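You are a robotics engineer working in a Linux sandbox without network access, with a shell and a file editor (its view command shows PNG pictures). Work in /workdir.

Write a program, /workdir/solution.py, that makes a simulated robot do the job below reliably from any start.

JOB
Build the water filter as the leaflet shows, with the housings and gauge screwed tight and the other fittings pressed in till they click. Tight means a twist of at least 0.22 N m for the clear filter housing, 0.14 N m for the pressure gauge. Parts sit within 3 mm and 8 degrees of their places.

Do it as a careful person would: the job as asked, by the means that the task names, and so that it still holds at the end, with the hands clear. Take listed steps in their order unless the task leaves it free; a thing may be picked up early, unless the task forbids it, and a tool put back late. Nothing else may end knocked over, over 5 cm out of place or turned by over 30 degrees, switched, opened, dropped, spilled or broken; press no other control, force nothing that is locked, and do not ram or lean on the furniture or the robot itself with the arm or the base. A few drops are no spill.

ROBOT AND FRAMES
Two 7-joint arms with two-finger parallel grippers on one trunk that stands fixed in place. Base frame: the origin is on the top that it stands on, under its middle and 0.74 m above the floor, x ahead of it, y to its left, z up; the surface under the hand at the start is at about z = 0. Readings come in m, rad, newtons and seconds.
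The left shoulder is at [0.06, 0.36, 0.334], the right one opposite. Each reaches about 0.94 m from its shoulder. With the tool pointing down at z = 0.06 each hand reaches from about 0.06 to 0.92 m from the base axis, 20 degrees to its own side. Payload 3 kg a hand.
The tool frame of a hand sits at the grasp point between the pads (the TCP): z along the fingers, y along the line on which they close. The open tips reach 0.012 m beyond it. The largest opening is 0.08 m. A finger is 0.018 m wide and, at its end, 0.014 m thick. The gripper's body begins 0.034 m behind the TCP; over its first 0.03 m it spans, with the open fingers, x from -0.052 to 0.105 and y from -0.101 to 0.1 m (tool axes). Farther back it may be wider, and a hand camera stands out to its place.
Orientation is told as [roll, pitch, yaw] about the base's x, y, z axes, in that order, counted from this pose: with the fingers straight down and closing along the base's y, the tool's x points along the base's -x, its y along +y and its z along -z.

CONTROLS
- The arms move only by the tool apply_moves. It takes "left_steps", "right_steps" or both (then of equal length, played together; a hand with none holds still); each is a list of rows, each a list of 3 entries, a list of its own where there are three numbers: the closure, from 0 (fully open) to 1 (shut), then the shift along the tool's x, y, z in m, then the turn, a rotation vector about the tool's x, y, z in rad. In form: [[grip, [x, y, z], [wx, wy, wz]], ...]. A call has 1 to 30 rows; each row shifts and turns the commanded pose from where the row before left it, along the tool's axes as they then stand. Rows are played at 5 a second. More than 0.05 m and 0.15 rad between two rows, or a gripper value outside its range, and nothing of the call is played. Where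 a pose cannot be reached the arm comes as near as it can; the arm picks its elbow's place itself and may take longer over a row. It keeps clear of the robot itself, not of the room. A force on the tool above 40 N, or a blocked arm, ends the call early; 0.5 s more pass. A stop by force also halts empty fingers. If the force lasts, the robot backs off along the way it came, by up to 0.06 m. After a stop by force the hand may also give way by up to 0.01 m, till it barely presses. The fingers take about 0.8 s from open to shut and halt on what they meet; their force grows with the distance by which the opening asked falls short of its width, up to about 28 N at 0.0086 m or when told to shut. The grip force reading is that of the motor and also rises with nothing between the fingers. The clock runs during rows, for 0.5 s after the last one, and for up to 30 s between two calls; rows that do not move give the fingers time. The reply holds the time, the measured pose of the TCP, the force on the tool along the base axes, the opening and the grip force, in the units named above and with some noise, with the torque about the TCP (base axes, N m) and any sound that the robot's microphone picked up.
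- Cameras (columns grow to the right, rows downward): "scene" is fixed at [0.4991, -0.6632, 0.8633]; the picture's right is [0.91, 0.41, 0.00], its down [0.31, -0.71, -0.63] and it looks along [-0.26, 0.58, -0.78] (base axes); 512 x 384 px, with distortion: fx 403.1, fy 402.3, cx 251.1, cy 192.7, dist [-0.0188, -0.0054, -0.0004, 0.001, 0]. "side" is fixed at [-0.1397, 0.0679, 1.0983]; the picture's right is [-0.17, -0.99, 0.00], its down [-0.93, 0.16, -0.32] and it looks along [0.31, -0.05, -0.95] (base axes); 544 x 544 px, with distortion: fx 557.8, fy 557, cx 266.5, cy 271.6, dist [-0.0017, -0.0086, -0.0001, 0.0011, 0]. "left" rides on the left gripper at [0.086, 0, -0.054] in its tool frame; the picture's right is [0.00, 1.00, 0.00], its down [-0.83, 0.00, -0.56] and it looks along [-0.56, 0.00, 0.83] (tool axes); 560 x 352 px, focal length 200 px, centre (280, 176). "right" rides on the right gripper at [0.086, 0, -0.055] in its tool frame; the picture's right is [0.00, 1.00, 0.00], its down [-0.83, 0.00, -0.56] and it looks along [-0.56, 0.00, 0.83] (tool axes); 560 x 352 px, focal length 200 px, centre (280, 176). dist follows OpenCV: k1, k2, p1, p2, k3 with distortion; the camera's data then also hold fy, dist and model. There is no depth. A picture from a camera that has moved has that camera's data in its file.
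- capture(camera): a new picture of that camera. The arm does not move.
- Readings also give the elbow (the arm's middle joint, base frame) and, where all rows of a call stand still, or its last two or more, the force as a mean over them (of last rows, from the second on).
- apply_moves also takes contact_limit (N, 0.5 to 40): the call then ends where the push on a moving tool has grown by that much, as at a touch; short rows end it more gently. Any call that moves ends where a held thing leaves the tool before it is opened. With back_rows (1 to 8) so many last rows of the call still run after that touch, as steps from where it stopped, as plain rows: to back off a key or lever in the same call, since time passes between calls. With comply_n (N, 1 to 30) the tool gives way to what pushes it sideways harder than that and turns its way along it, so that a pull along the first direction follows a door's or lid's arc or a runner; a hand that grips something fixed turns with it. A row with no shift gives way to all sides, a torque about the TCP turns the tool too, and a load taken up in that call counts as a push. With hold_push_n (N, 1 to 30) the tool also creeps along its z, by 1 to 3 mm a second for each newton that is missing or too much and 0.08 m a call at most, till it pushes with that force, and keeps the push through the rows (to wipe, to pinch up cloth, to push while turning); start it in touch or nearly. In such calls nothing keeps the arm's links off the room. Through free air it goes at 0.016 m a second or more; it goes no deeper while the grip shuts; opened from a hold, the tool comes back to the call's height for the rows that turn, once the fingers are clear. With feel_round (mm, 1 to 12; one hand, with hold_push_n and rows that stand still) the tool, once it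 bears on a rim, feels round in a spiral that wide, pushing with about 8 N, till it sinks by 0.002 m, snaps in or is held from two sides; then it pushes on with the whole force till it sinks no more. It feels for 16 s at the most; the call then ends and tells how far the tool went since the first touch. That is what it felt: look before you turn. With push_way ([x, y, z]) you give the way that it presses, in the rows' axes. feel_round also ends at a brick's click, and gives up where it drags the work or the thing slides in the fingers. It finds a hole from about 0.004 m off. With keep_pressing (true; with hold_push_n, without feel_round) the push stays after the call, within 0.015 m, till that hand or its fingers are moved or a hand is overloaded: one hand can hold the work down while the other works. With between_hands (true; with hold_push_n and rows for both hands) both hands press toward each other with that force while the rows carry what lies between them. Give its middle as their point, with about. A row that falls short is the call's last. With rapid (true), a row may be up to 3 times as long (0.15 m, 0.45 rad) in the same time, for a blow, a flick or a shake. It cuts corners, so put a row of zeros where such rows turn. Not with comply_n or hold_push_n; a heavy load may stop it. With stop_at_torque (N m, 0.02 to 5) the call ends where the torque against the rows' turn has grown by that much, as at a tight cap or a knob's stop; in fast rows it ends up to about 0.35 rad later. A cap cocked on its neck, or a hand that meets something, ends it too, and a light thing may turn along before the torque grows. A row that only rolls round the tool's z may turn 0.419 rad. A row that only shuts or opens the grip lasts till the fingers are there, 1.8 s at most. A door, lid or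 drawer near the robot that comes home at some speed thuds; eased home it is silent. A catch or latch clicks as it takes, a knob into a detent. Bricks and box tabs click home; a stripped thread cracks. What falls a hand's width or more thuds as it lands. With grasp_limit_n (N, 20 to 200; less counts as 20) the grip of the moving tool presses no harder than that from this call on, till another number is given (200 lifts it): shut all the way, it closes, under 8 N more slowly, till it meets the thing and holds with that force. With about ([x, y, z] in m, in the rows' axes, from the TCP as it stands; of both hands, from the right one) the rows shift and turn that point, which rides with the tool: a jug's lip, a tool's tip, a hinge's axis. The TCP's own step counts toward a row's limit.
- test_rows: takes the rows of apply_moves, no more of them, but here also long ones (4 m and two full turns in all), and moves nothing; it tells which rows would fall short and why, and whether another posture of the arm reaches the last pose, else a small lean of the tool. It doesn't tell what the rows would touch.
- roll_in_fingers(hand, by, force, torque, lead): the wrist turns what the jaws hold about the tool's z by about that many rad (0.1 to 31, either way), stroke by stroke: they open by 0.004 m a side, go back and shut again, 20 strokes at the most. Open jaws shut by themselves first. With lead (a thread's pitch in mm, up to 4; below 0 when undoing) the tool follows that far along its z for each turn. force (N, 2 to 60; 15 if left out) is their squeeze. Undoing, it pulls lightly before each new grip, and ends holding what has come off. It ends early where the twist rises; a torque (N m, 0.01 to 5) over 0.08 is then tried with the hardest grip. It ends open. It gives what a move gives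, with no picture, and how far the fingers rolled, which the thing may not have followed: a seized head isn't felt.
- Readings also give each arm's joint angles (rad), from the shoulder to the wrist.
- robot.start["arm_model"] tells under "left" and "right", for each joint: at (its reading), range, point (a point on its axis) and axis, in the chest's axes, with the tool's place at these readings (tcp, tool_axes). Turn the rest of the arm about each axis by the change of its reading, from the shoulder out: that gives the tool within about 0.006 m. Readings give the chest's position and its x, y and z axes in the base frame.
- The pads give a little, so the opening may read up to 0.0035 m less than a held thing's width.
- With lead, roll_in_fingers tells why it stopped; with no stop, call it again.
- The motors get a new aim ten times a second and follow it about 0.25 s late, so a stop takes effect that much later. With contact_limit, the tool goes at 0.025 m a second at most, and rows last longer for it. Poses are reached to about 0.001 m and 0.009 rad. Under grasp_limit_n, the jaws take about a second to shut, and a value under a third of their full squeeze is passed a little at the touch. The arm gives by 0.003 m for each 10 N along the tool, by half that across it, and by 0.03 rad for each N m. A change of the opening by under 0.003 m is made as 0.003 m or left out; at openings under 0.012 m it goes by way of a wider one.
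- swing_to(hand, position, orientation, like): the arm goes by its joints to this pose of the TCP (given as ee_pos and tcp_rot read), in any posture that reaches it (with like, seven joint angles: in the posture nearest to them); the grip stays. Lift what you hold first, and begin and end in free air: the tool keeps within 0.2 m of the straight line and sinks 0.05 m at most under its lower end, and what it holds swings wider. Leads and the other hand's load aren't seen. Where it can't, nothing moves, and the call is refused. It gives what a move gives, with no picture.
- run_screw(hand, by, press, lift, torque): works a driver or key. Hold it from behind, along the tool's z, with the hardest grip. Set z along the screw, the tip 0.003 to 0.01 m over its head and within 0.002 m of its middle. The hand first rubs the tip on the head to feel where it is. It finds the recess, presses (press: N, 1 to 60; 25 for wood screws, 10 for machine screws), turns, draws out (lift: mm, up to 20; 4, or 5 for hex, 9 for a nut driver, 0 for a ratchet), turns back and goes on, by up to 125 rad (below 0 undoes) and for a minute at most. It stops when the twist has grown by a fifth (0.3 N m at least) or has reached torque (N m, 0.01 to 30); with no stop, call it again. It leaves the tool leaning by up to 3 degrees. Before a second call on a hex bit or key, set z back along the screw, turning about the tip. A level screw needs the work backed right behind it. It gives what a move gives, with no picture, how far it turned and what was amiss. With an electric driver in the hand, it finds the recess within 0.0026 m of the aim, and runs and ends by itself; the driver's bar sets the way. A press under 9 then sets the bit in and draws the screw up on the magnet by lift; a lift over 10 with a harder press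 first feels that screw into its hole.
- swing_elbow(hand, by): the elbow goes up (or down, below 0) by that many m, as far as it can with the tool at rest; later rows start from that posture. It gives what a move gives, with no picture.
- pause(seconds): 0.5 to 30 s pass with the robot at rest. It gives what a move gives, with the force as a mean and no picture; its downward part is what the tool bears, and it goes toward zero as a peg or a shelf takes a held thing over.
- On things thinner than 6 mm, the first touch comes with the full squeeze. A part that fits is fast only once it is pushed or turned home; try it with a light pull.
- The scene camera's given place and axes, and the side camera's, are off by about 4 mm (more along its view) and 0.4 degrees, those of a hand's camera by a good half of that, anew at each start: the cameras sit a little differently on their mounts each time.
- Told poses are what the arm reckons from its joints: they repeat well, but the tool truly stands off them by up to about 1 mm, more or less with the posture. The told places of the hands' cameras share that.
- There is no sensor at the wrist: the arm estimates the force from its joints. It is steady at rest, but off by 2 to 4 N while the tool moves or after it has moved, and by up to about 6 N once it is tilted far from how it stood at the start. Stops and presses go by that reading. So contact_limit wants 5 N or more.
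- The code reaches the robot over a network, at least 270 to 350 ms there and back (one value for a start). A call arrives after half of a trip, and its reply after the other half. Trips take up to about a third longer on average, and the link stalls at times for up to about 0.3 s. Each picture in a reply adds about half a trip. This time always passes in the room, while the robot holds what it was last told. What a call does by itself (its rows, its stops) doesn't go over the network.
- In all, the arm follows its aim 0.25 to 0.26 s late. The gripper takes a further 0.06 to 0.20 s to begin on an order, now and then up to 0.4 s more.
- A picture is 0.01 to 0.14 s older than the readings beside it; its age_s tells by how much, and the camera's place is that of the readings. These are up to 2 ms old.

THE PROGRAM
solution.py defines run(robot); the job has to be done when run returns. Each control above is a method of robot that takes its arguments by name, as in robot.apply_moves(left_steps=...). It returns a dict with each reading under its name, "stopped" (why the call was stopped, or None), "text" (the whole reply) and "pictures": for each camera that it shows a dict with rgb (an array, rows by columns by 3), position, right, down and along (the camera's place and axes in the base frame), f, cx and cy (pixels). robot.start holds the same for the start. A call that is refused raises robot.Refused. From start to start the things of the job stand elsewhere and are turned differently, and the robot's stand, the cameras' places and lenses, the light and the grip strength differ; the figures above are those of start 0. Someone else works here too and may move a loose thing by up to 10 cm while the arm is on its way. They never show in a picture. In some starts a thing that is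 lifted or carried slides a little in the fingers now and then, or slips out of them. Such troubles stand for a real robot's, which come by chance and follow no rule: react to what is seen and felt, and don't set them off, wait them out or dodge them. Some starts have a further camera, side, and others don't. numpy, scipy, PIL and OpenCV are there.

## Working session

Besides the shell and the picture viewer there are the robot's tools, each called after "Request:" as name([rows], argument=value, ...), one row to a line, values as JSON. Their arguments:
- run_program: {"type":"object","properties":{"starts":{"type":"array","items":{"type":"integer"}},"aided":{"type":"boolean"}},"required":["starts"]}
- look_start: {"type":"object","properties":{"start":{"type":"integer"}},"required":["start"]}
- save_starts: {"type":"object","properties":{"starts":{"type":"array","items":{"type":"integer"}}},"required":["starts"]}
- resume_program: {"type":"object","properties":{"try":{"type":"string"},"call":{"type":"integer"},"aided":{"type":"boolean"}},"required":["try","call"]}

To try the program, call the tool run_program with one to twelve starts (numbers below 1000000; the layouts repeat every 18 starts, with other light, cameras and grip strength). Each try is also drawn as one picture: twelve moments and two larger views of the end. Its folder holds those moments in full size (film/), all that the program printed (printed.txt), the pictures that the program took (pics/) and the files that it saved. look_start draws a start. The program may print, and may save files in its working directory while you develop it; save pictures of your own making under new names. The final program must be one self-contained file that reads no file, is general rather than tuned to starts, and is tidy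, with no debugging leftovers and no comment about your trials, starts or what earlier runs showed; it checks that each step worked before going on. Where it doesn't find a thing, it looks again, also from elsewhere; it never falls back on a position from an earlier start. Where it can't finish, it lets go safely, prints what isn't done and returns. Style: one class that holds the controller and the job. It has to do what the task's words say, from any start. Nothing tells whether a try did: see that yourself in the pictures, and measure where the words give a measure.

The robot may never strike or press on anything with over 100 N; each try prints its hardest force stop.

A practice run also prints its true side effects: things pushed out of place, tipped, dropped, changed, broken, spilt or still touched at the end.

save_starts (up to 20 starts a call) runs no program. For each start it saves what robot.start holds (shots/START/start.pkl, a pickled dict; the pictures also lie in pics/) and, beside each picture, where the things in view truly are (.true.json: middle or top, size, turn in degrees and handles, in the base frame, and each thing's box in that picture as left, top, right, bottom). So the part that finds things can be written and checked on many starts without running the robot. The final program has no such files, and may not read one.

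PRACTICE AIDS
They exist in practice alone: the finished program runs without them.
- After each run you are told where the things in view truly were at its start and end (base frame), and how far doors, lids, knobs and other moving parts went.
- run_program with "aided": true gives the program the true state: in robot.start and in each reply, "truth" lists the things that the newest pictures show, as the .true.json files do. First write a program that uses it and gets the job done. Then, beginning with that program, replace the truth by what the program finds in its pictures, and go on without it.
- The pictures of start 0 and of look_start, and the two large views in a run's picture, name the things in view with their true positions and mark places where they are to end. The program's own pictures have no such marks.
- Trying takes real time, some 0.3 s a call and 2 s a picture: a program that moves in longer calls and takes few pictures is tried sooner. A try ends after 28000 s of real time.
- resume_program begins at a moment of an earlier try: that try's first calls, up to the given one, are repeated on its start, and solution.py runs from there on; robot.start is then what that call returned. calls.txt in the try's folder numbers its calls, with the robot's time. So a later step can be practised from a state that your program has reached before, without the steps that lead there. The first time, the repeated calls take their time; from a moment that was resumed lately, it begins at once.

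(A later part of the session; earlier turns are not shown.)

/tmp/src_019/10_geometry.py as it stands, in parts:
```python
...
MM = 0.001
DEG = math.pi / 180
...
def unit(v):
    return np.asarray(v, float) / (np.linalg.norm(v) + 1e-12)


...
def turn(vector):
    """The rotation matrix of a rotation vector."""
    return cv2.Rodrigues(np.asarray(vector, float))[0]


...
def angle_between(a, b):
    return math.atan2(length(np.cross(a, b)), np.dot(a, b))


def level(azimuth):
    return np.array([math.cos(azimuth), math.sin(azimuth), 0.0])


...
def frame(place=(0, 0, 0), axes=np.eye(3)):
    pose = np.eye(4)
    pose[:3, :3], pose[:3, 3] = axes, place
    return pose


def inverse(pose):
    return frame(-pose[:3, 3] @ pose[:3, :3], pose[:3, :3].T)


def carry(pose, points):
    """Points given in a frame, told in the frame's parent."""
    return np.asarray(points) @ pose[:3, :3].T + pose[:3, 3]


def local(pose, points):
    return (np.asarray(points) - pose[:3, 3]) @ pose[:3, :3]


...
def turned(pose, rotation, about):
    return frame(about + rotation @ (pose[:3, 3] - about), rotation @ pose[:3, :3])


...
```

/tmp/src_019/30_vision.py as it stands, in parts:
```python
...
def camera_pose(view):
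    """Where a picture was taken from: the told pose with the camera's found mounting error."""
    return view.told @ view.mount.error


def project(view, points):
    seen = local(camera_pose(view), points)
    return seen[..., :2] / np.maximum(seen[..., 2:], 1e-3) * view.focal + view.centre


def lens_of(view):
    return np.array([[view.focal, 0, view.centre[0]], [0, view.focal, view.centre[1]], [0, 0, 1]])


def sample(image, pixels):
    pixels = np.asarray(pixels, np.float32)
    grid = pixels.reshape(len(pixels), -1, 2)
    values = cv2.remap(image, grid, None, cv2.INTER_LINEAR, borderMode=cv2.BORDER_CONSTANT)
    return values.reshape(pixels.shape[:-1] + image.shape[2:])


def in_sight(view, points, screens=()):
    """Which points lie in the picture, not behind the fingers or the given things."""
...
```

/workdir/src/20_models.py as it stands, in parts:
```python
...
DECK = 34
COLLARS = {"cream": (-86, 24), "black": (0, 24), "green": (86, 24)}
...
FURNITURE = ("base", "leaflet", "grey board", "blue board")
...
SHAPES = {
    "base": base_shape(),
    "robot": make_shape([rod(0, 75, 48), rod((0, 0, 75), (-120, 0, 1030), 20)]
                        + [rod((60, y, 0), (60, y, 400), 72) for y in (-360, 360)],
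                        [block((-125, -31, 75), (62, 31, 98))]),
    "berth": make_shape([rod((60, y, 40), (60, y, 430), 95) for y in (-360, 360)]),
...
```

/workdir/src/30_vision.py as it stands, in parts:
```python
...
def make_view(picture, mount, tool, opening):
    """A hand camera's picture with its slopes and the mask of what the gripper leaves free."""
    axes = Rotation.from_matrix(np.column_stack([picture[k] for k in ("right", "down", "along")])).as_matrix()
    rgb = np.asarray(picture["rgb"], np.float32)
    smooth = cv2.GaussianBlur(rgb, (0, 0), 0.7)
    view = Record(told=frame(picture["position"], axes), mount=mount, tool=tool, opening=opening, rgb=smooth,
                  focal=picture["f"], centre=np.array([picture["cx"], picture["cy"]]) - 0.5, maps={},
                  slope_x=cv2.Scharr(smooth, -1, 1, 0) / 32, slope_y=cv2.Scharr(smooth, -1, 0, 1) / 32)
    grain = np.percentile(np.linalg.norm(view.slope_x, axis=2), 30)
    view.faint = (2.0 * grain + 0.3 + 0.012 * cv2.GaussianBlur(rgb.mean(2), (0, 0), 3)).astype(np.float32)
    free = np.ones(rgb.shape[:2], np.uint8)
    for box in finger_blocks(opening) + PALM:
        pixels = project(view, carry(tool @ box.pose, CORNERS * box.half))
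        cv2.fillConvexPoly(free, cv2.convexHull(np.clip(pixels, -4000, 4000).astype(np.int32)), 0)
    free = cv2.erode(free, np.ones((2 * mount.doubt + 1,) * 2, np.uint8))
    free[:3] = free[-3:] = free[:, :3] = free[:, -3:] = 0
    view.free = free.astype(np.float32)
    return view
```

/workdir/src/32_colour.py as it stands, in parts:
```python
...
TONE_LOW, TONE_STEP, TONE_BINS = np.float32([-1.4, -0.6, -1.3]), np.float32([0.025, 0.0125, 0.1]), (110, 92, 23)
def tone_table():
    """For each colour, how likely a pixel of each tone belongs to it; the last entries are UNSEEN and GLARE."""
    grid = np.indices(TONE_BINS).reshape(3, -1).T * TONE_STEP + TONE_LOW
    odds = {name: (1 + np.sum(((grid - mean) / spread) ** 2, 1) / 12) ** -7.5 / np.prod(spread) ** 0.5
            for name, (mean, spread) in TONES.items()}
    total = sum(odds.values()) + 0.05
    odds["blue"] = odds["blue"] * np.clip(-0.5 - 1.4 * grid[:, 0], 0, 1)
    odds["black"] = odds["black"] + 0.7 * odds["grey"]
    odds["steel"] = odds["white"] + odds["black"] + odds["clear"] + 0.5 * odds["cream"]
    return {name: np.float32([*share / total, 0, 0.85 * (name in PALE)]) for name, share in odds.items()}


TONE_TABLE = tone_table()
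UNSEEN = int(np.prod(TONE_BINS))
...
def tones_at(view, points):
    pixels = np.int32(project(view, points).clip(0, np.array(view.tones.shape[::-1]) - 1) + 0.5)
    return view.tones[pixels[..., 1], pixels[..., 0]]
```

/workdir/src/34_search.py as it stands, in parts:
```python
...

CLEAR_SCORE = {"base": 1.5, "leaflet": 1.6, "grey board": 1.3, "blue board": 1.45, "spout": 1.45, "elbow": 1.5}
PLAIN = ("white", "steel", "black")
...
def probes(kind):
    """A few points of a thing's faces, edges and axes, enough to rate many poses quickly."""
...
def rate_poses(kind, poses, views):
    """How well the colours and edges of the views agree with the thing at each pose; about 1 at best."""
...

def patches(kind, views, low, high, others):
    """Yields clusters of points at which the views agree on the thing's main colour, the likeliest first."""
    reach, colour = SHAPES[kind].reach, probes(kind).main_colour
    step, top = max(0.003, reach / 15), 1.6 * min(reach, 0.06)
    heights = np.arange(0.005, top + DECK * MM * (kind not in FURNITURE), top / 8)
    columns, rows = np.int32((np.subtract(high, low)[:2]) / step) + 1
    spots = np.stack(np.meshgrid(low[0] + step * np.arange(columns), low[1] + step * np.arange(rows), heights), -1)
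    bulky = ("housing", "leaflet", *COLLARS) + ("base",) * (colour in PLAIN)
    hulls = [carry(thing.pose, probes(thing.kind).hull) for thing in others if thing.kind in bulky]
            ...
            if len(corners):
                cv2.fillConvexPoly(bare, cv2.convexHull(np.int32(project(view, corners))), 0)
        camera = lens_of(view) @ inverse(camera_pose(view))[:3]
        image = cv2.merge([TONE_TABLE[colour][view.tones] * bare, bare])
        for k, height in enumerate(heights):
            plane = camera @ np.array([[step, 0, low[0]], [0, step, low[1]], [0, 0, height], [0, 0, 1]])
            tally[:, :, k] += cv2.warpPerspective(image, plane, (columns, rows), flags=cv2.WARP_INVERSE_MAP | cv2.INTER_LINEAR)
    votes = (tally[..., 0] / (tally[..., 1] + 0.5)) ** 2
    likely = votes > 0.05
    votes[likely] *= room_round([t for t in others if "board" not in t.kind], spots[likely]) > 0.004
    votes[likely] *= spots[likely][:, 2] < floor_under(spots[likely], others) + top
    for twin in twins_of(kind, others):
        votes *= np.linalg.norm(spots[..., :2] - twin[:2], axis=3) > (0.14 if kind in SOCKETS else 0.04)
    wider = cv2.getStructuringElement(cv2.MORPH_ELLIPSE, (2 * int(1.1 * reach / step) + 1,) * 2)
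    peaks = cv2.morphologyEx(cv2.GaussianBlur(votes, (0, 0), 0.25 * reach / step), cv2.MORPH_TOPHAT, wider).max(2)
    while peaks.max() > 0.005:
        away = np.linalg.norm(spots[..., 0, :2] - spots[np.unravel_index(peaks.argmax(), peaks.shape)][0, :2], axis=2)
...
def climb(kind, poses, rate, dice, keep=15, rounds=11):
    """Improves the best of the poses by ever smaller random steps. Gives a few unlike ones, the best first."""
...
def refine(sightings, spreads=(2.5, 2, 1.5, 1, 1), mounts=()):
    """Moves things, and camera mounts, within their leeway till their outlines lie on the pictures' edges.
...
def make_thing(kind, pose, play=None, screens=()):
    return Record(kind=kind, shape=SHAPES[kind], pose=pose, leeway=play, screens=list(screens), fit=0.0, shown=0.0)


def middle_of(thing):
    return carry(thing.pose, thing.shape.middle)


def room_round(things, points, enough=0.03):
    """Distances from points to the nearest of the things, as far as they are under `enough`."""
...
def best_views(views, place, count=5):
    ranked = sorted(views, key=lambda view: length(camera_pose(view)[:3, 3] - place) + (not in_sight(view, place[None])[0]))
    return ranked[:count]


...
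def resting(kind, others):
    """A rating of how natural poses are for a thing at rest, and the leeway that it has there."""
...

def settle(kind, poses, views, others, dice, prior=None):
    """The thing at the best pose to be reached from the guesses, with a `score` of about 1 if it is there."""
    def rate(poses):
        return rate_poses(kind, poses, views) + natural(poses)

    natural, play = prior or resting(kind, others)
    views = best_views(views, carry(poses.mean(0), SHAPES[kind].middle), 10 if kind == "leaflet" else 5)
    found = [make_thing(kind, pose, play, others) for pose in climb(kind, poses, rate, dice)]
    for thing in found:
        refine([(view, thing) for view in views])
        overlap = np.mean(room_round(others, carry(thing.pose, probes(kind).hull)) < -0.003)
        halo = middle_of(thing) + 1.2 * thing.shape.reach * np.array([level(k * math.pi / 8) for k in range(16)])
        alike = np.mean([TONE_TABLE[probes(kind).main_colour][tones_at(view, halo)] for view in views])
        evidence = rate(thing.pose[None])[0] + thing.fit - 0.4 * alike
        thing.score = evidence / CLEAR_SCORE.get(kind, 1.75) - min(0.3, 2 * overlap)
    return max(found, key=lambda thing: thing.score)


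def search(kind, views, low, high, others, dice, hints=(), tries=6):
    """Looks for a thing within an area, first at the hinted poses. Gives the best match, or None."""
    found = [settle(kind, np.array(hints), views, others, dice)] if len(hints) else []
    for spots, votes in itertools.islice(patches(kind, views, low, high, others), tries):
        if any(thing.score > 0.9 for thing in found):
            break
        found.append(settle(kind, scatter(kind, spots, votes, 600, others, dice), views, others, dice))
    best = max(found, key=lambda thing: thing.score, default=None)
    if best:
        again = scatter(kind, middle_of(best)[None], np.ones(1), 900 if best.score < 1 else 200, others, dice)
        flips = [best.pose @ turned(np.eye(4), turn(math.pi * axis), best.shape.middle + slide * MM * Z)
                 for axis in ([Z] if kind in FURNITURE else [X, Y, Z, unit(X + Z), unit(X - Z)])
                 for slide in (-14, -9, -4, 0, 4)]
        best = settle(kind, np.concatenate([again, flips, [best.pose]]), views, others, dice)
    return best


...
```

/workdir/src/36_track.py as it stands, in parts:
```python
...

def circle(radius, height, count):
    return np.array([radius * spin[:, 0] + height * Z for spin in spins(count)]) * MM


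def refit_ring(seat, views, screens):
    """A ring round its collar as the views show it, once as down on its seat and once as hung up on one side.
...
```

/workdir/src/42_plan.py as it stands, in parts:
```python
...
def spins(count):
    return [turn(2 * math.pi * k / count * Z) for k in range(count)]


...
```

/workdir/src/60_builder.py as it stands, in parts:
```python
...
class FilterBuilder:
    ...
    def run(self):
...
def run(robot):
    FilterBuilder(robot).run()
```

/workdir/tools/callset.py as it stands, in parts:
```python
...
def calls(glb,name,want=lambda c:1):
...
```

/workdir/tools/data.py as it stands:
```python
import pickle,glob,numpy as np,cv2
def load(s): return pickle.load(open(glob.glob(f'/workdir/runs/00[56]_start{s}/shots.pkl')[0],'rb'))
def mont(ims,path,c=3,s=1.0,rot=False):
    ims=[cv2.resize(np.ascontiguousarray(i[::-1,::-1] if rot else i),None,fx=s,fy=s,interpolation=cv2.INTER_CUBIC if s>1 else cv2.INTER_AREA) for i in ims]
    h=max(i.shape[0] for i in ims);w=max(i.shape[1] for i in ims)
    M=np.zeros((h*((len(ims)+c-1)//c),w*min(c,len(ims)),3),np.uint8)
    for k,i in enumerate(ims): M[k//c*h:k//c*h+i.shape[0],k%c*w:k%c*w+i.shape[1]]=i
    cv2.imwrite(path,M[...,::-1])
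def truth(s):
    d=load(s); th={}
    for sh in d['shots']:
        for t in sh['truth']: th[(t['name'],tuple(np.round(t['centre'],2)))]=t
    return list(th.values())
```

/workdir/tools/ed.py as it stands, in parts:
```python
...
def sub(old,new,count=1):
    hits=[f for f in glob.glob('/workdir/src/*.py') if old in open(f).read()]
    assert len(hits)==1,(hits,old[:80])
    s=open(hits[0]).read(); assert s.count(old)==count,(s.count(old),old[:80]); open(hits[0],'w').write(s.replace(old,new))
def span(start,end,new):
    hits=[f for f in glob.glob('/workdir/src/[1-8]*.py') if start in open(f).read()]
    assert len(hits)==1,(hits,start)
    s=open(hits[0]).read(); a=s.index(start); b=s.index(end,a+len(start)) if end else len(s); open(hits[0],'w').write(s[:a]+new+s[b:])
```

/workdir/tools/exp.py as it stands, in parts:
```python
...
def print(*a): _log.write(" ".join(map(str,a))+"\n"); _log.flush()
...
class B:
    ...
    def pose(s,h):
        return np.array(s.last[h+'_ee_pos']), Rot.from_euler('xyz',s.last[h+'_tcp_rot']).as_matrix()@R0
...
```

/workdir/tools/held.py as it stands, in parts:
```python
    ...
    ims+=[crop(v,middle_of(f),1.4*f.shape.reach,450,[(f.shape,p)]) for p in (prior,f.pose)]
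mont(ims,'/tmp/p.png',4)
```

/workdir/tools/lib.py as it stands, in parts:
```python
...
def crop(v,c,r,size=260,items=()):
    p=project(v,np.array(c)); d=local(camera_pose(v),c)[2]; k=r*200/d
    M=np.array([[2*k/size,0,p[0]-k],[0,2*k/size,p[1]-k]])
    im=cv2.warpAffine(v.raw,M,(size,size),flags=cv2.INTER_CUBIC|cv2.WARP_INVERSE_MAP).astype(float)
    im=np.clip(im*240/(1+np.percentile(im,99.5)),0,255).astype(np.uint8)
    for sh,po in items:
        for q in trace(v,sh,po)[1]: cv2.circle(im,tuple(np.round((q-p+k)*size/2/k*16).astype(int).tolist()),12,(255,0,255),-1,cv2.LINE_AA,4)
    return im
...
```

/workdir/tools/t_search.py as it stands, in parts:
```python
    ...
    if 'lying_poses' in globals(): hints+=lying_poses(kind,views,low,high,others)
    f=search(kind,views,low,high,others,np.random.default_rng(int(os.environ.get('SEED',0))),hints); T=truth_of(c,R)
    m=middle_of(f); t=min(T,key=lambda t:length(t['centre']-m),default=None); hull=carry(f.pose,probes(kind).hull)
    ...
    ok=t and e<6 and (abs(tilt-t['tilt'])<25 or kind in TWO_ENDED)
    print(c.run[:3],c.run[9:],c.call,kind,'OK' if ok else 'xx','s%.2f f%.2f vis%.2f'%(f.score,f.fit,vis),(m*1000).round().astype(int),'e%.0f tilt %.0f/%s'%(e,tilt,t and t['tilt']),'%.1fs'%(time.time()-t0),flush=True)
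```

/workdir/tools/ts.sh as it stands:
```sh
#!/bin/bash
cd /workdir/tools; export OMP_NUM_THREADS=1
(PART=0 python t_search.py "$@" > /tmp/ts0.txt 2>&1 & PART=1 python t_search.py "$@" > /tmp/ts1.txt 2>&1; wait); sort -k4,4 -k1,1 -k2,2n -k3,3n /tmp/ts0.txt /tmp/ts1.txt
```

```bash
cd /workdir/tools && export OMP_NUM_THREADS=1; cat ed.py; cat > /tmp/a.py <<'E'
from callset import *
from lib import *
def streaks(view):
    shade = np.uint8(45 * np.log(view.rgb + 8))
    odd = cv2.absdiff(shade, cv2.medianBlur(shade, 21)).max(2)
    return cv2.blur(np.float32(odd.clip(5, 15) - 5) / 10 * view.free * TONE_TABLE['steel'][view.tones]**0.5, (3, 3))
ims=[]
for c in calls('024*','search',lambda c:c.args[0]=='spout' and c.call in (185,261,251,227,163,167)):
    v=c.args[1][1]
    ims+= [v.raw, np.repeat(np.uint8(255*streaks(v))[...,None],3,2)]
mont([cv2.resize(i,None,fx=.7,fy=.7,interpolation=cv2.INTER_AREA) for i in ims],'/tmp/p.png',4)
for c in calls('024*','search',lambda c:c.args[0]=='gauge' and c.call<53):
    kind,views,low,high,others,dice,*rest=c.args
    f=search(kind,views,low,high,others,np.random.default_rng(0),*rest)
    P=carry(f.pose,np.vstack([circle(4.5,z,12) for z in (2,6,10)]+[circle(6.5,z,12) for z in (14,17)]))
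    T=np.concatenate([tones_at(v,P[in_sight(v,P,[f]+others)]) for v in views])
    T=T[T<UNSEEN]
    if len(T)>5:
        g=np.array(np.unravel_index(T,TONE_BINS)).T*TONE_STEP+TONE_LOW
        print(c.run,c.call,len(T),np.percentile(g,[25,50,75],axis=0).T.round(2).tolist())
E
python < /tmp/a.py
```

```text
import glob
def sub(old,new,count=1):
    hits=[f for f in glob.glob('/workdir/src/*.py') if old in open(f).read()]
    assert len(hits)==1,(hits,old[:80])
    s=open(hits[0]).read(); assert s.count(old)==count,(s.count(old),old[:80]); open(hits[0],'w').write(s.replace(old,new))
def span(start,end,new):
    hits=[f for f in glob.glob('/workdir/src/[1-8]*.py') if start in open(f).read()]
    assert len(hits)==1,(hits,start)
    s=open(hits[0]).read(); a=s.index(start); b=s.index(end,a+len(start)) if end else len(s); open(hits[0],'w').write(s[:a]+new+s[b:])
024_start145 48 25 [[0.18, 0.3, 0.33], [0.04, 0.06, 0.09], [-0.8, -0.6, 0.1]]
024_start146 49 36 [[0.17, 0.28, 0.55], [0.03, 0.06, 0.12], [-0.7, -0.6, -0.3]]
024_start147 48 42 [[-0.2, -0.1, 0.22], [-0.05, -0.03, 0.02], [-0.6, -0.4, -0.32]]
024_start149 48 73 [[0.43, 0.83, 1.1], [0.09, 0.21, 0.32], [-1.2, -0.9, -0.8]]
024_start149 52 130 [[0.6, 0.95, 1.23], [0.12, 0.22, 0.34], [-1.2, -0.9, -0.8]]
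024_start152 49 23 [[-0.07, 0.25, 0.55], [-0.03, 0.05, 0.12], [-0.5, -0.3, -0.2]]
024_start155 48 66 [[0.59, 0.85, 1.04], [0.11, 0.22, 0.31], [-1.3, -1.1, -0.8]]
024_start158 48 10 [[-0.26, -0.15, -0.06], [-0.03, -0.01, -0.0], [-0.47, -0.35, -0.22]]
024_start161 52 205 [[0.5, 0.78, 1.1], [0.09, 0.21, 0.32], [-1.1, -0.8, -0.6]]
```

View /tmp/p.png

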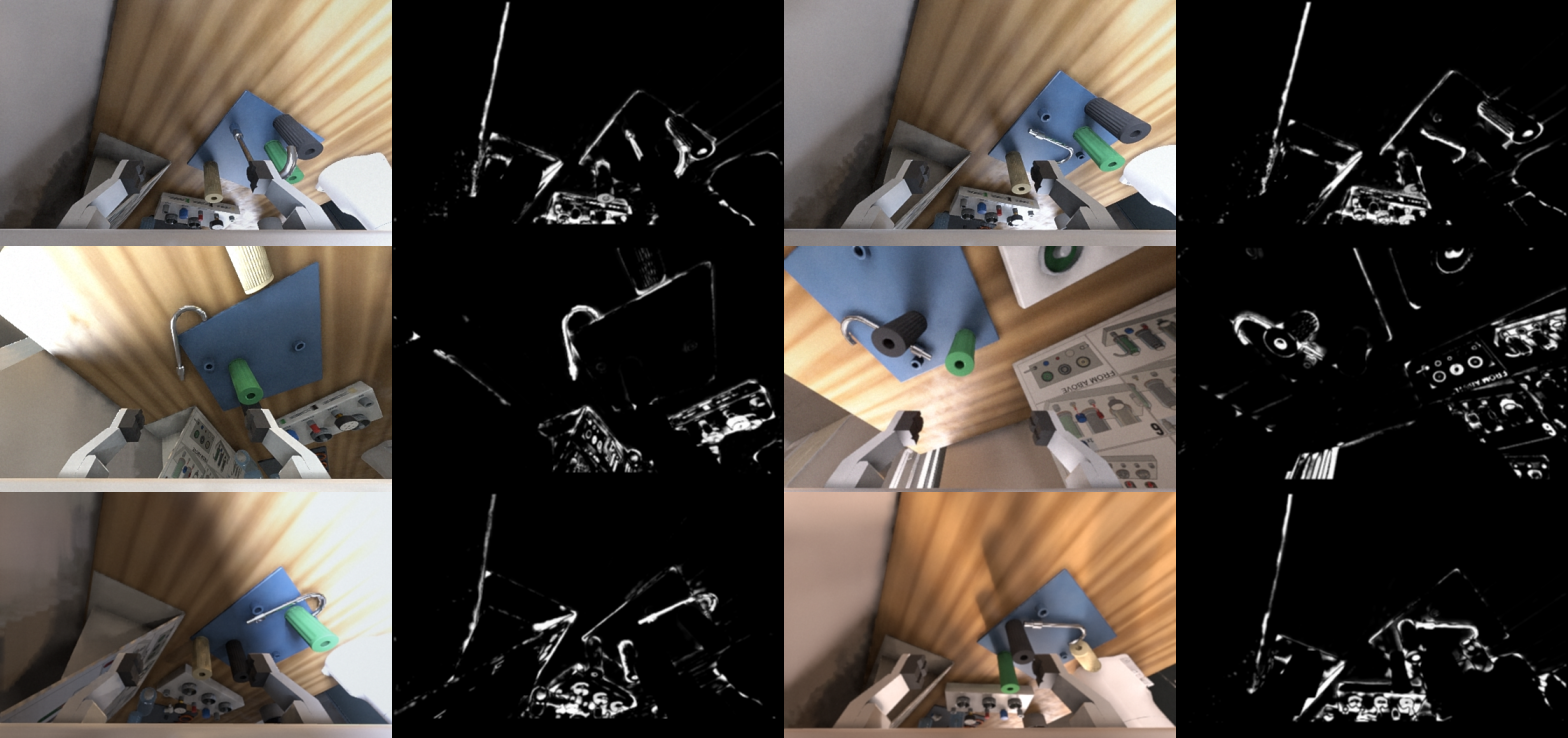

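```bash
cd /workdir && cp -r src /tmp/src_before10 && grep -n "\.maps" src/*.py | grep -v scene | head; cd tools && export OMP_NUM_THREADS=1; cat > /tmp/a.py <<'E'
from ed import *
span('def patches(kind, views','    likely = votes > 0.05','''def telltale_map(view, kind, others):
    """How much each pixel beside the bulky things looks like the thing, by its colour or, for the spout, its streaks."""
    colour, bare = probes(kind).main_colour, view.free.copy()
    image = TONE_TABLE[colour][view.tones]
    if kind == "gauge":
        image += 2 * TONE_TABLE["brass"][view.tones]
    if kind == "spout":
        shade = np.uint8(45 * np.log(view.rgb + 8))
        streaks = cv2.absdiff(shade, cv2.medianBlur(shade, 21)).max(2).clip(5, 15) - np.float32(5)
        image = cv2.blur(np.sqrt(image) * streaks / 10, (3, 3))
    for thing in others:
        if thing.kind in ("housing", "leaflet", *COLLARS) or thing.kind == "base" and colour in PLAIN:
            corners = carry(thing.pose, probes(thing.kind).hull)
            corners = corners[local(camera_pose(view), corners)[:, 2] > 0.03]
            if len(corners):
                cv2.fillConvexPoly(bare, cv2.convexHull(np.int32(project(view, corners))), 0)
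    return cv2.merge([image * bare, bare])


def ballot(kind, views, low, high, others, step, heights):
    """A grid of points over an area, and for each how well the views agree that the thing is there."""
    columns, rows = size = tuple(np.int32((np.subtract(high, low)[:2]) / step) + 1)
    spots = np.stack(np.meshgrid(low[0] + step * np.arange(columns), low[1] + step * np.arange(rows), heights), -1)
    tally = np.zeros((rows, columns, len(heights), 2), np.float32)
    for view in views:
        image, camera = telltale_map(view, kind, others), lens_of(view) @ inverse(camera_pose(view))[:3]
        for k, height in enumerate(heights):
            plane = camera @ np.array([[step, 0, low[0]], [0, step, low[1]], [0, 0, height], [0, 0, 1]])
            tally[:, :, k] += cv2.warpPerspective(image, plane, size, flags=cv2.WARP_INVERSE_MAP | cv2.INTER_LINEAR)
    return spots, tally[..., 0] / (tally[..., 1] + 0.5)


def lying_poses(kind, views, low, high, others):
    """Guesses for the spout lying flat: for each way round, where its hook covers the most votes."""
    step, poses = 0.003, []
    if kind == "spout":
        spots, votes = ballot(kind, views, low, high, others, step, [0.012])
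        for heading, side in itertools.product(spins(90), (-1, 1)):
            axes = heading @ turn(side * math.pi / 2 * X)
            line = np.int32(np.round(probes(kind).spine @ axes[:2].T / step))
            cover = sum(np.roll(votes, (-y, -x), (0, 1)) for x, y in line)
            poses.append(frame(spots.reshape(-1, 3)[cover.argmax()], axes))
    return poses


def patches(kind, views, low, high, others):
    """Yields clusters of points with many votes for the thing, the likeliest first."""
    reach = SHAPES[kind].reach
    step, top = max(0.003, reach / 15), 1.6 * min(reach, 0.06)
    heights = np.arange(0.005, top + DECK * MM * (kind not in FURNITURE), top / 8)
    spots, votes = ballot(kind, views, low, high, others, step, heights)
    votes **= 2
''')
sub('''    return {name: np.float32([*share / total''','''    odds["brass"] = total * np.clip(12 * grid[:, 1] - 1.6, 0, 1) * (grid[:, 0] > 0.55)
    return {name: np.float32([*share / total''')
sub(''' - 0.5, maps={},
''',''' - 0.5,
''')
E
python < /tmp/a.py; sed -i "s/'%.1fs'%(time.time()-t0)/'cov%.2f'%np.mean([sample(telltale_map(v,kind,others),project(v,carry(f.pose,probes(kind).spine)))[:,0] for v in views]),'%.1fs'%(time.time()-t0)/" t_search.py; ./ts.sh "02*" spout gauge
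```

```text
024 145 48 gauge OK s1.07 f0.67 vis1.00 [ 279 -142   21] e1 tilt 52/51 cov0.75 0.3s
024 146 49 gauge OK s1.06 f0.66 vis1.00 [ 267 -239   22] e1 tilt 52/51 cov0.73 0.3s
024 147 48 gauge OK s0.90 f0.64 vis0.93 [ 260 -169   21] e2 tilt 53/51 cov0.38 1.0s
024 149 48 gauge OK s1.03 f0.64 vis1.00 [ 245 -203   21] e1 tilt 51/51 cov0.81 0.3s
024 149 52 gauge OK s0.98 f0.63 vis1.00 [ 245 -203   22] e1 tilt 51/51 cov0.85 0.5s
024 151 35 gauge OK s1.30 f0.62 vis0.96 [ 253 -392   26] e1 tilt 0/0 cov0.89 0.3s
024 151 59 gauge OK s1.26 f0.61 vis0.96 [ 253 -392   27] e1 tilt 2/0 cov0.87 0.3s
024 151 83 gauge OK s1.16 f0.57 vis0.84 [ 253 -392   26] e1 tilt 0/0 cov0.72 0.3s
024 151 120 gauge OK s1.12 f0.63 vis1.00 [ 268 -356   25] e1 tilt 3/0 cov0.86 0.3s
024 152 49 gauge OK s1.00 f0.65 vis1.00 [ 284 -216   25] e3 tilt 53/51 cov0.49 0.4s
024 154 47 gauge OK s1.11 f0.72 vis1.00 [ 245 -313   27] e2 tilt 5/0 cov0.69 0.3s
024 155 48 gauge OK s0.92 f0.61 vis1.00 [ 247 -293   20] e2 tilt 51/51 cov0.90 0.3s
024 158 48 gauge OK s1.08 f0.68 vis1.00 [ 265 -282   20] e2 tilt 53/51 cov0.60 0.3s
024 161 48 gauge OK s0.70 f0.47 vis1.00 [ 290 -190   28] e0 tilt 89/90 cov1.03 1.0s
024 161 52 gauge OK s0.69 f0.43 vis1.00 [ 290 -191   28] e1 tilt 90/90 cov1.10 1.4s
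024 146 167 spout OK s0.99 f0.53 vis0.93 [ 458 -362   88] e1 tilt 5/4 cov0.29 0.5s
024 146 185 spout OK s0.91 f0.51 vis1.00 [ 379 -261   15] e2 tilt 91/92 cov0.80 1.4s
024 147 248 spout OK s0.92 f0.56 vis0.94 [ 389 -277   18] e2 tilt 93/92 cov0.63 1.4s
024 147 252 spout OK s0.84 f0.51 vis0.96 [ 390 -277   21] e5 tilt 92/92 cov0.61 2.4s
024 149 188 spout OK s0.91 f0.48 vis0.86 [ 362 -316   17] e1 tilt 92/92 cov0.81 0.6s
024 149 261 spout xx s0.86 f0.47 vis1.00 [ 559 -146   32] e254 tilt 92/88 cov0.00 1.4s
024 151 251 spout OK s0.89 f0.51 vis0.95 [ 367 -474   16] e1 tilt 92/92 cov0.67 1.4s
024 152 227 spout OK s0.76 f0.46 vis0.96 [ 354 -359   17] e3 tilt 93/93 cov0.61 1.4s
024 154 163 spout xx s0.84 f0.40 vis1.00 [ 491 -111   11] e351 tilt 73/92 cov0.03 1.4s
```

```bash
cd /workdir/tools && export OMP_NUM_THREADS=1; cat > /tmp/a.py <<'E'
from ed import *
span('def settle(kind, poses','def search(kind','''def doubts_about(thing, views, others):
    """What speaks against a find: it lies in or behind other things, or, being the spout, it shows no streaks."""
    hull = carry(thing.pose, probes(thing.kind).hull)
    shown, framed = (np.mean([in_sight(view, hull, screens) for view in views]) for screens in (others, ()))
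    doubts = min(0.3, 2 * np.mean(room_round(others, hull) < -0.003)) + 0.5 * max(0, 0.5 - shown / (framed + 1e-9))
    if thing.kind == "spout":
        leaflets, spine = [other for other in others if other.kind == "leaflet"], carry(thing.pose, probes("spout").spine)
        streaks = [sample(telltale_map(view, "spout", leaflets), project(view, spine))[:, 0] for view in views]
        doubts += 1.5 * max(0, 0.3 - np.mean(streaks) / (framed + 1e-9))
    return doubts


def settle(kind, poses, views, others, dice):
    """The thing at the best pose to be reached from the guesses, with a `score` of about 1 if it is there."""
    def rate(poses):
        return rate_poses(kind, poses, views) + natural(poses)

    natural, play = resting(kind, others)
    views = best_views(views, carry(poses.mean(0), SHAPES[kind].middle), 10 if kind == "leaflet" else 5)
    found = [make_thing(kind, pose, play, others) for pose in climb(kind, poses, rate, dice)]
    for thing in found:
        refine([(view, thing) for view in views])
        halo = middle_of(thing) + 1.2 * thing.shape.reach * np.array([level(k * math.pi / 8) for k in range(16)])
        alike = np.mean([TONE_TABLE[probes(kind).main_colour][tones_at(view, halo)] for view in views])
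        evidence = rate(thing.pose[None])[0] + thing.fit - 0.4 * alike
        thing.score = evidence / CLEAR_SCORE.get(kind, 1.75) - doubts_about(thing, views, others)
    return max(found, key=lambda thing: thing.score)


def right_way_round(thing, views):
    """A thing's pose; that of the knob is turned over if its dark bore shows at the other end."""
    votes = 0
    for view, (height, way) in itertools.product(views * (thing.kind == "knob"), ((0, -1), (19, 1))):
        face = carry(thing.pose, np.vstack([circle(1.5, height, 8), circle(8.5, height, 8)]))
        facing = way * unit(camera_pose(view)[:3, 3] - face[0]) @ thing.pose[:3, 2]
        if facing > 0.25 and in_sight(view, face, thing.screens).all():
            light = sample(view.rgb, project(view, face)).mean(1)
            votes += way * facing * (min(light[:8].min() / np.median(light[8:]), 1) - 0.8)
    return thing.pose @ turned(np.eye(4), turn(math.pi * X), thing.shape.middle) if votes < 0 else thing.pose


''')
sub('''def circle(radius, height, count):
    return np.array([radius * spin[:, 0] + height * Z for spin in spins(count)]) * MM


''','')
sub('''def doubts_about(''','''def circle(radius, height, count):
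    return np.array([radius * spin[:, 0] + height * Z for spin in spins(count)]) * MM


def doubts_about(''')
sub('"spout": 1.45, "elbow": 1.5}','"spout": 1.45, "elbow": 1.5,\n               "stopper": 1.55}')
E
python < /tmp/a.py; grep -n "settle(" ../src/*.py | grep -v "^../src/34"; grep -n "def spins" -A4 ../src/*.py; sed -i "s/; T=truth_of(c,R)/; f.pose=right_way_round(f,views); T=truth_of(c,R)/" t_search.py; ./ts.sh "02*" spout knob stopper
```

```text
../src/60_builder.py:219:        self.things.append(settle("base", base.pose[None], views, self.things, self.dice))
../src/60_builder.py:269:        for pose in (settle(thing.kind, np.array(hints), views, screens, self.dice).pose, was):
../src/42_plan.py:313:def spins(count):
../src/42_plan.py-314-    return [turn(2 * math.pi * k / count * Z) for k in range(count)]
../src/42_plan.py-315-
../src/42_plan.py-316-
../src/42_plan.py-317-def stations(scene, part, anyhow):
024 145 140 knob OK s1.08 f0.73 vis1.00 [230 -14  11] e1 tilt 175/180 cov0.77 0.3s
024 146 119 knob OK s1.16 f0.73 vis1.00 [ 301 -232   18] e1 tilt 3/0 cov0.97 0.3s
024 146 138 knob OK s1.06 f0.64 vis1.00 [ 305 -201   17] e2 tilt 4/0 cov0.95 0.3s
024 147 192 knob OK s0.84 f0.59 vis1.00 [ 256 -143   22] e1 tilt 94/90 cov0.71 0.9s
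024 149 135 knob OK s0.98 f0.61 vis1.00 [ 277 -118   16] e2 tilt 92/90 cov0.94 0.3s
024 151 215 knob OK s1.09 f0.68 vis1.00 [ 268 -283   19] e1 tilt 7/0 cov0.86 0.2s
024 152 190 knob OK s0.89 f0.56 vis1.00 [ 252 -163   19] e1 tilt 5/0 cov0.87 0.3s
024 154 123 knob OK s1.08 f0.69 vis1.00 [ 208 -263   19] e1 tilt 6/0 cov0.99 0.3s
024 146 167 spout OK s0.99 f0.53 vis0.93 [ 458 -362   88] e1 tilt 5/4 cov0.29 0.8s
024 146 185 spout OK s0.91 f0.51 vis1.00 [ 379 -261   15] e2 tilt 91/92 cov0.80 2.5s
024 147 248 spout OK s0.92 f0.56 vis0.94 [ 389 -277   18] e2 tilt 93/92 cov0.63 2.3s
024 147 252 spout OK s0.84 f0.51 vis0.96 [ 390 -277   21] e5 tilt 92/92 cov0.61 3.9s
024 149 188 spout OK s0.91 f0.48 vis0.86 [ 362 -316   17] e1 tilt 92/92 cov0.81 0.8s
024 149 261 spout xx s0.59 f0.49 vis0.87 [333 -75  32] e336 tilt 98/88 cov0.00 2.3s
024 151 251 spout OK s0.89 f0.51 vis0.95 [ 367 -474   16] e1 tilt 92/92 cov0.67 2.4s
024 152 227 spout OK s0.76 f0.46 vis0.96 [ 354 -359   17] e3 tilt 93/93 cov0.61 2.6s
024 154 163 spout OK s0.74 f0.42 vis0.73 [ 315 -414   17] e2 tilt 92/92 cov0.49 2.5s
020 98 453 stopper OK s0.94 f0.54 vis1.00 [464 308  18] e2 tilt 82/90 cov0.99 0.3s
020 102 412 stopper OK s0.86 f0.45 vis1.00 [347 186  17] e2 tilt 90/90 cov0.99 1.1s
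024 145 83 stopper OK s0.80 f0.45 vis1.00 [385 365  15] e2 tilt 90/90 cov0.99 1.0s
024 145 88 stopper OK s0.83 f0.46 vis1.00 [384 365  15] e2 tilt 94/90 cov0.97 1.7s
024 146 85 stopper OK s1.14 f0.66 vis1.00 [338 200  20] e2 tilt 1/0 cov0.97 0.3s
024 147 86 stopper OK s0.80 f0.43 vis1.00 [416 338  15] e1 tilt 94/90 cov0.99 1.0s
024 147 90 stopper OK s0.81 f0.45 vis1.00 [416 338  16] e1 tilt 93/90 cov0.98 1.6s
024 147 114 stopper xx s0.77 f0.41 vis1.00 [275 336  19] e3 tilt 48/90 cov0.98 1.1s
024 147 119 stopper OK s0.80 f0.48 vis0.99 [276 336  16] e1 tilt 97/90 cov0.98 1.7s
024 149 95 stopper OK s1.20 f0.76 vis1.00 [377 303  22] e1 tilt 2/0 cov0.97 0.2s
024 151 159 stopper OK s0.95 f0.54 vis1.00 [328 131  17] e2 tilt 87/90 cov0.99 0.5s
024 152 87 stopper OK s0.76 f0.45 vis1.00 [377 256  17] e2 tilt 92/90 cov0.97 1.0s
024 152 91 stopper OK s0.77 f0.47 vis1.00 [377 256  18] e2 tilt 94/90 cov0.97 1.6s
024 152 127 stopper OK s0.74 f0.44 vis1.00 [319 159   7] e2 tilt 96/90 cov0.98 1.1s
024 152 131 stopper OK s0.78 f0.46 vis1.00 [319 159   7] e1 tilt 95/90 cov0.98 1.8s
024 154 84 stopper OK s0.99 f0.60 vis0.99 [302 179  21] e1 tilt 1/0 cov0.95 0.3s
024 155 100 stopper xx s0.70 f0.34 vis1.00 [339 205  25] e9 tilt 56/90 cov0.98 1.1s
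024 155 104 stopper xx s0.72 f0.38 vis1.00 [338 206  22] e7 tilt 66/90 cov0.99 1.7s
024 158 83 stopper OK s0.79 f0.48 vis1.00 [362 259  17] e1 tilt 96/90 cov0.97 0.9s
024 158 87 stopper OK s0.83 f0.53 vis1.00 [361 258  15] e1 tilt 89/90 cov0.96 1.7s
```

```bash
cd /workdir/tools && export OMP_NUM_THREADS=1; cat > /tmp/a.py <<'E'
from callset import *
from lib import *
ims=[]
for c in calls('024*','search',lambda c:(c.run[9:],c.call) in [('147',114),('155',100),('149',261),('152',227)]):
    kind,views,low,high,others,dice,*rest=c.args
    print(c.run,low,high)
    t=[t for t in c.truth if kind in t['name']][0]
    P=[]
    for h in spins(72):
      for s in (-1,1):
        R=h@turn(s*math.pi/2*X); P.append(frame(np.array(t['centre'])-R@SHAPES[kind].middle,R))
    P=np.array(P); r=rate_poses(kind,P,views); f=settle(kind,P,views,others,np.random.default_rng(0))
    g=search(kind,views,low,high,others,np.random.default_rng(0),list(rest[0])+lying_poses(kind,views,low,high,others))
    print(r.max(),'settled',f.score,f.fit,rate_poses(kind,f.pose[None],views),angle_between(f.pose[:3,2],Z)/DEG,'search',g.score,rate_poses(kind,g.pose[None],views))
    for x in (f,g):
      for v in views[:3]: ims.append(crop(v,np.array(t['centre']),SHAPES[kind].reach*1.3,240,[(x.shape,x.pose)]))
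mont(ims,'/tmp/p.png',6)
E
python < /tmp/a.py
```

```text
024_start147 [ 0.21583312  0.13780876 -0.17      ] [0.61583312 0.53780876 0.23      ]
0.6978956035878937 settled 0.7439728937984416 0.40752560299495816 [0.81111431] 47.380103033616464 search 0.7653422459479918 [0.83262871]
024_start149 [ 0.27942249 -0.54293503 -0.17      ] [ 0.67942249 -0.14293503  0.23      ]
0.5457779950345616 settled 0.7415598971518486 0.4294505743220802 [0.67279347] 89.18443771507016 search 0.5906214365445689 [0.95971848]
024_start152 [ 0.24347711 -0.5244     -0.17      ] [ 0.64347711 -0.1244      0.23      ]
0.7044945427187614 settled 0.7017444480763212 0.3972502327709668 [0.75230003] 94.10158836048353 search 0.7641309141986523 [0.78579732]
024_start155 [ 0.1279  0.0029 -0.17  ] [0.5279 0.4029 0.23  ]
0.633011543656717 settled 0.698786586780642 0.3414474864895648 [0.74419055] 56.61368019681696 search 0.6973599099849976 [0.7402663]
```

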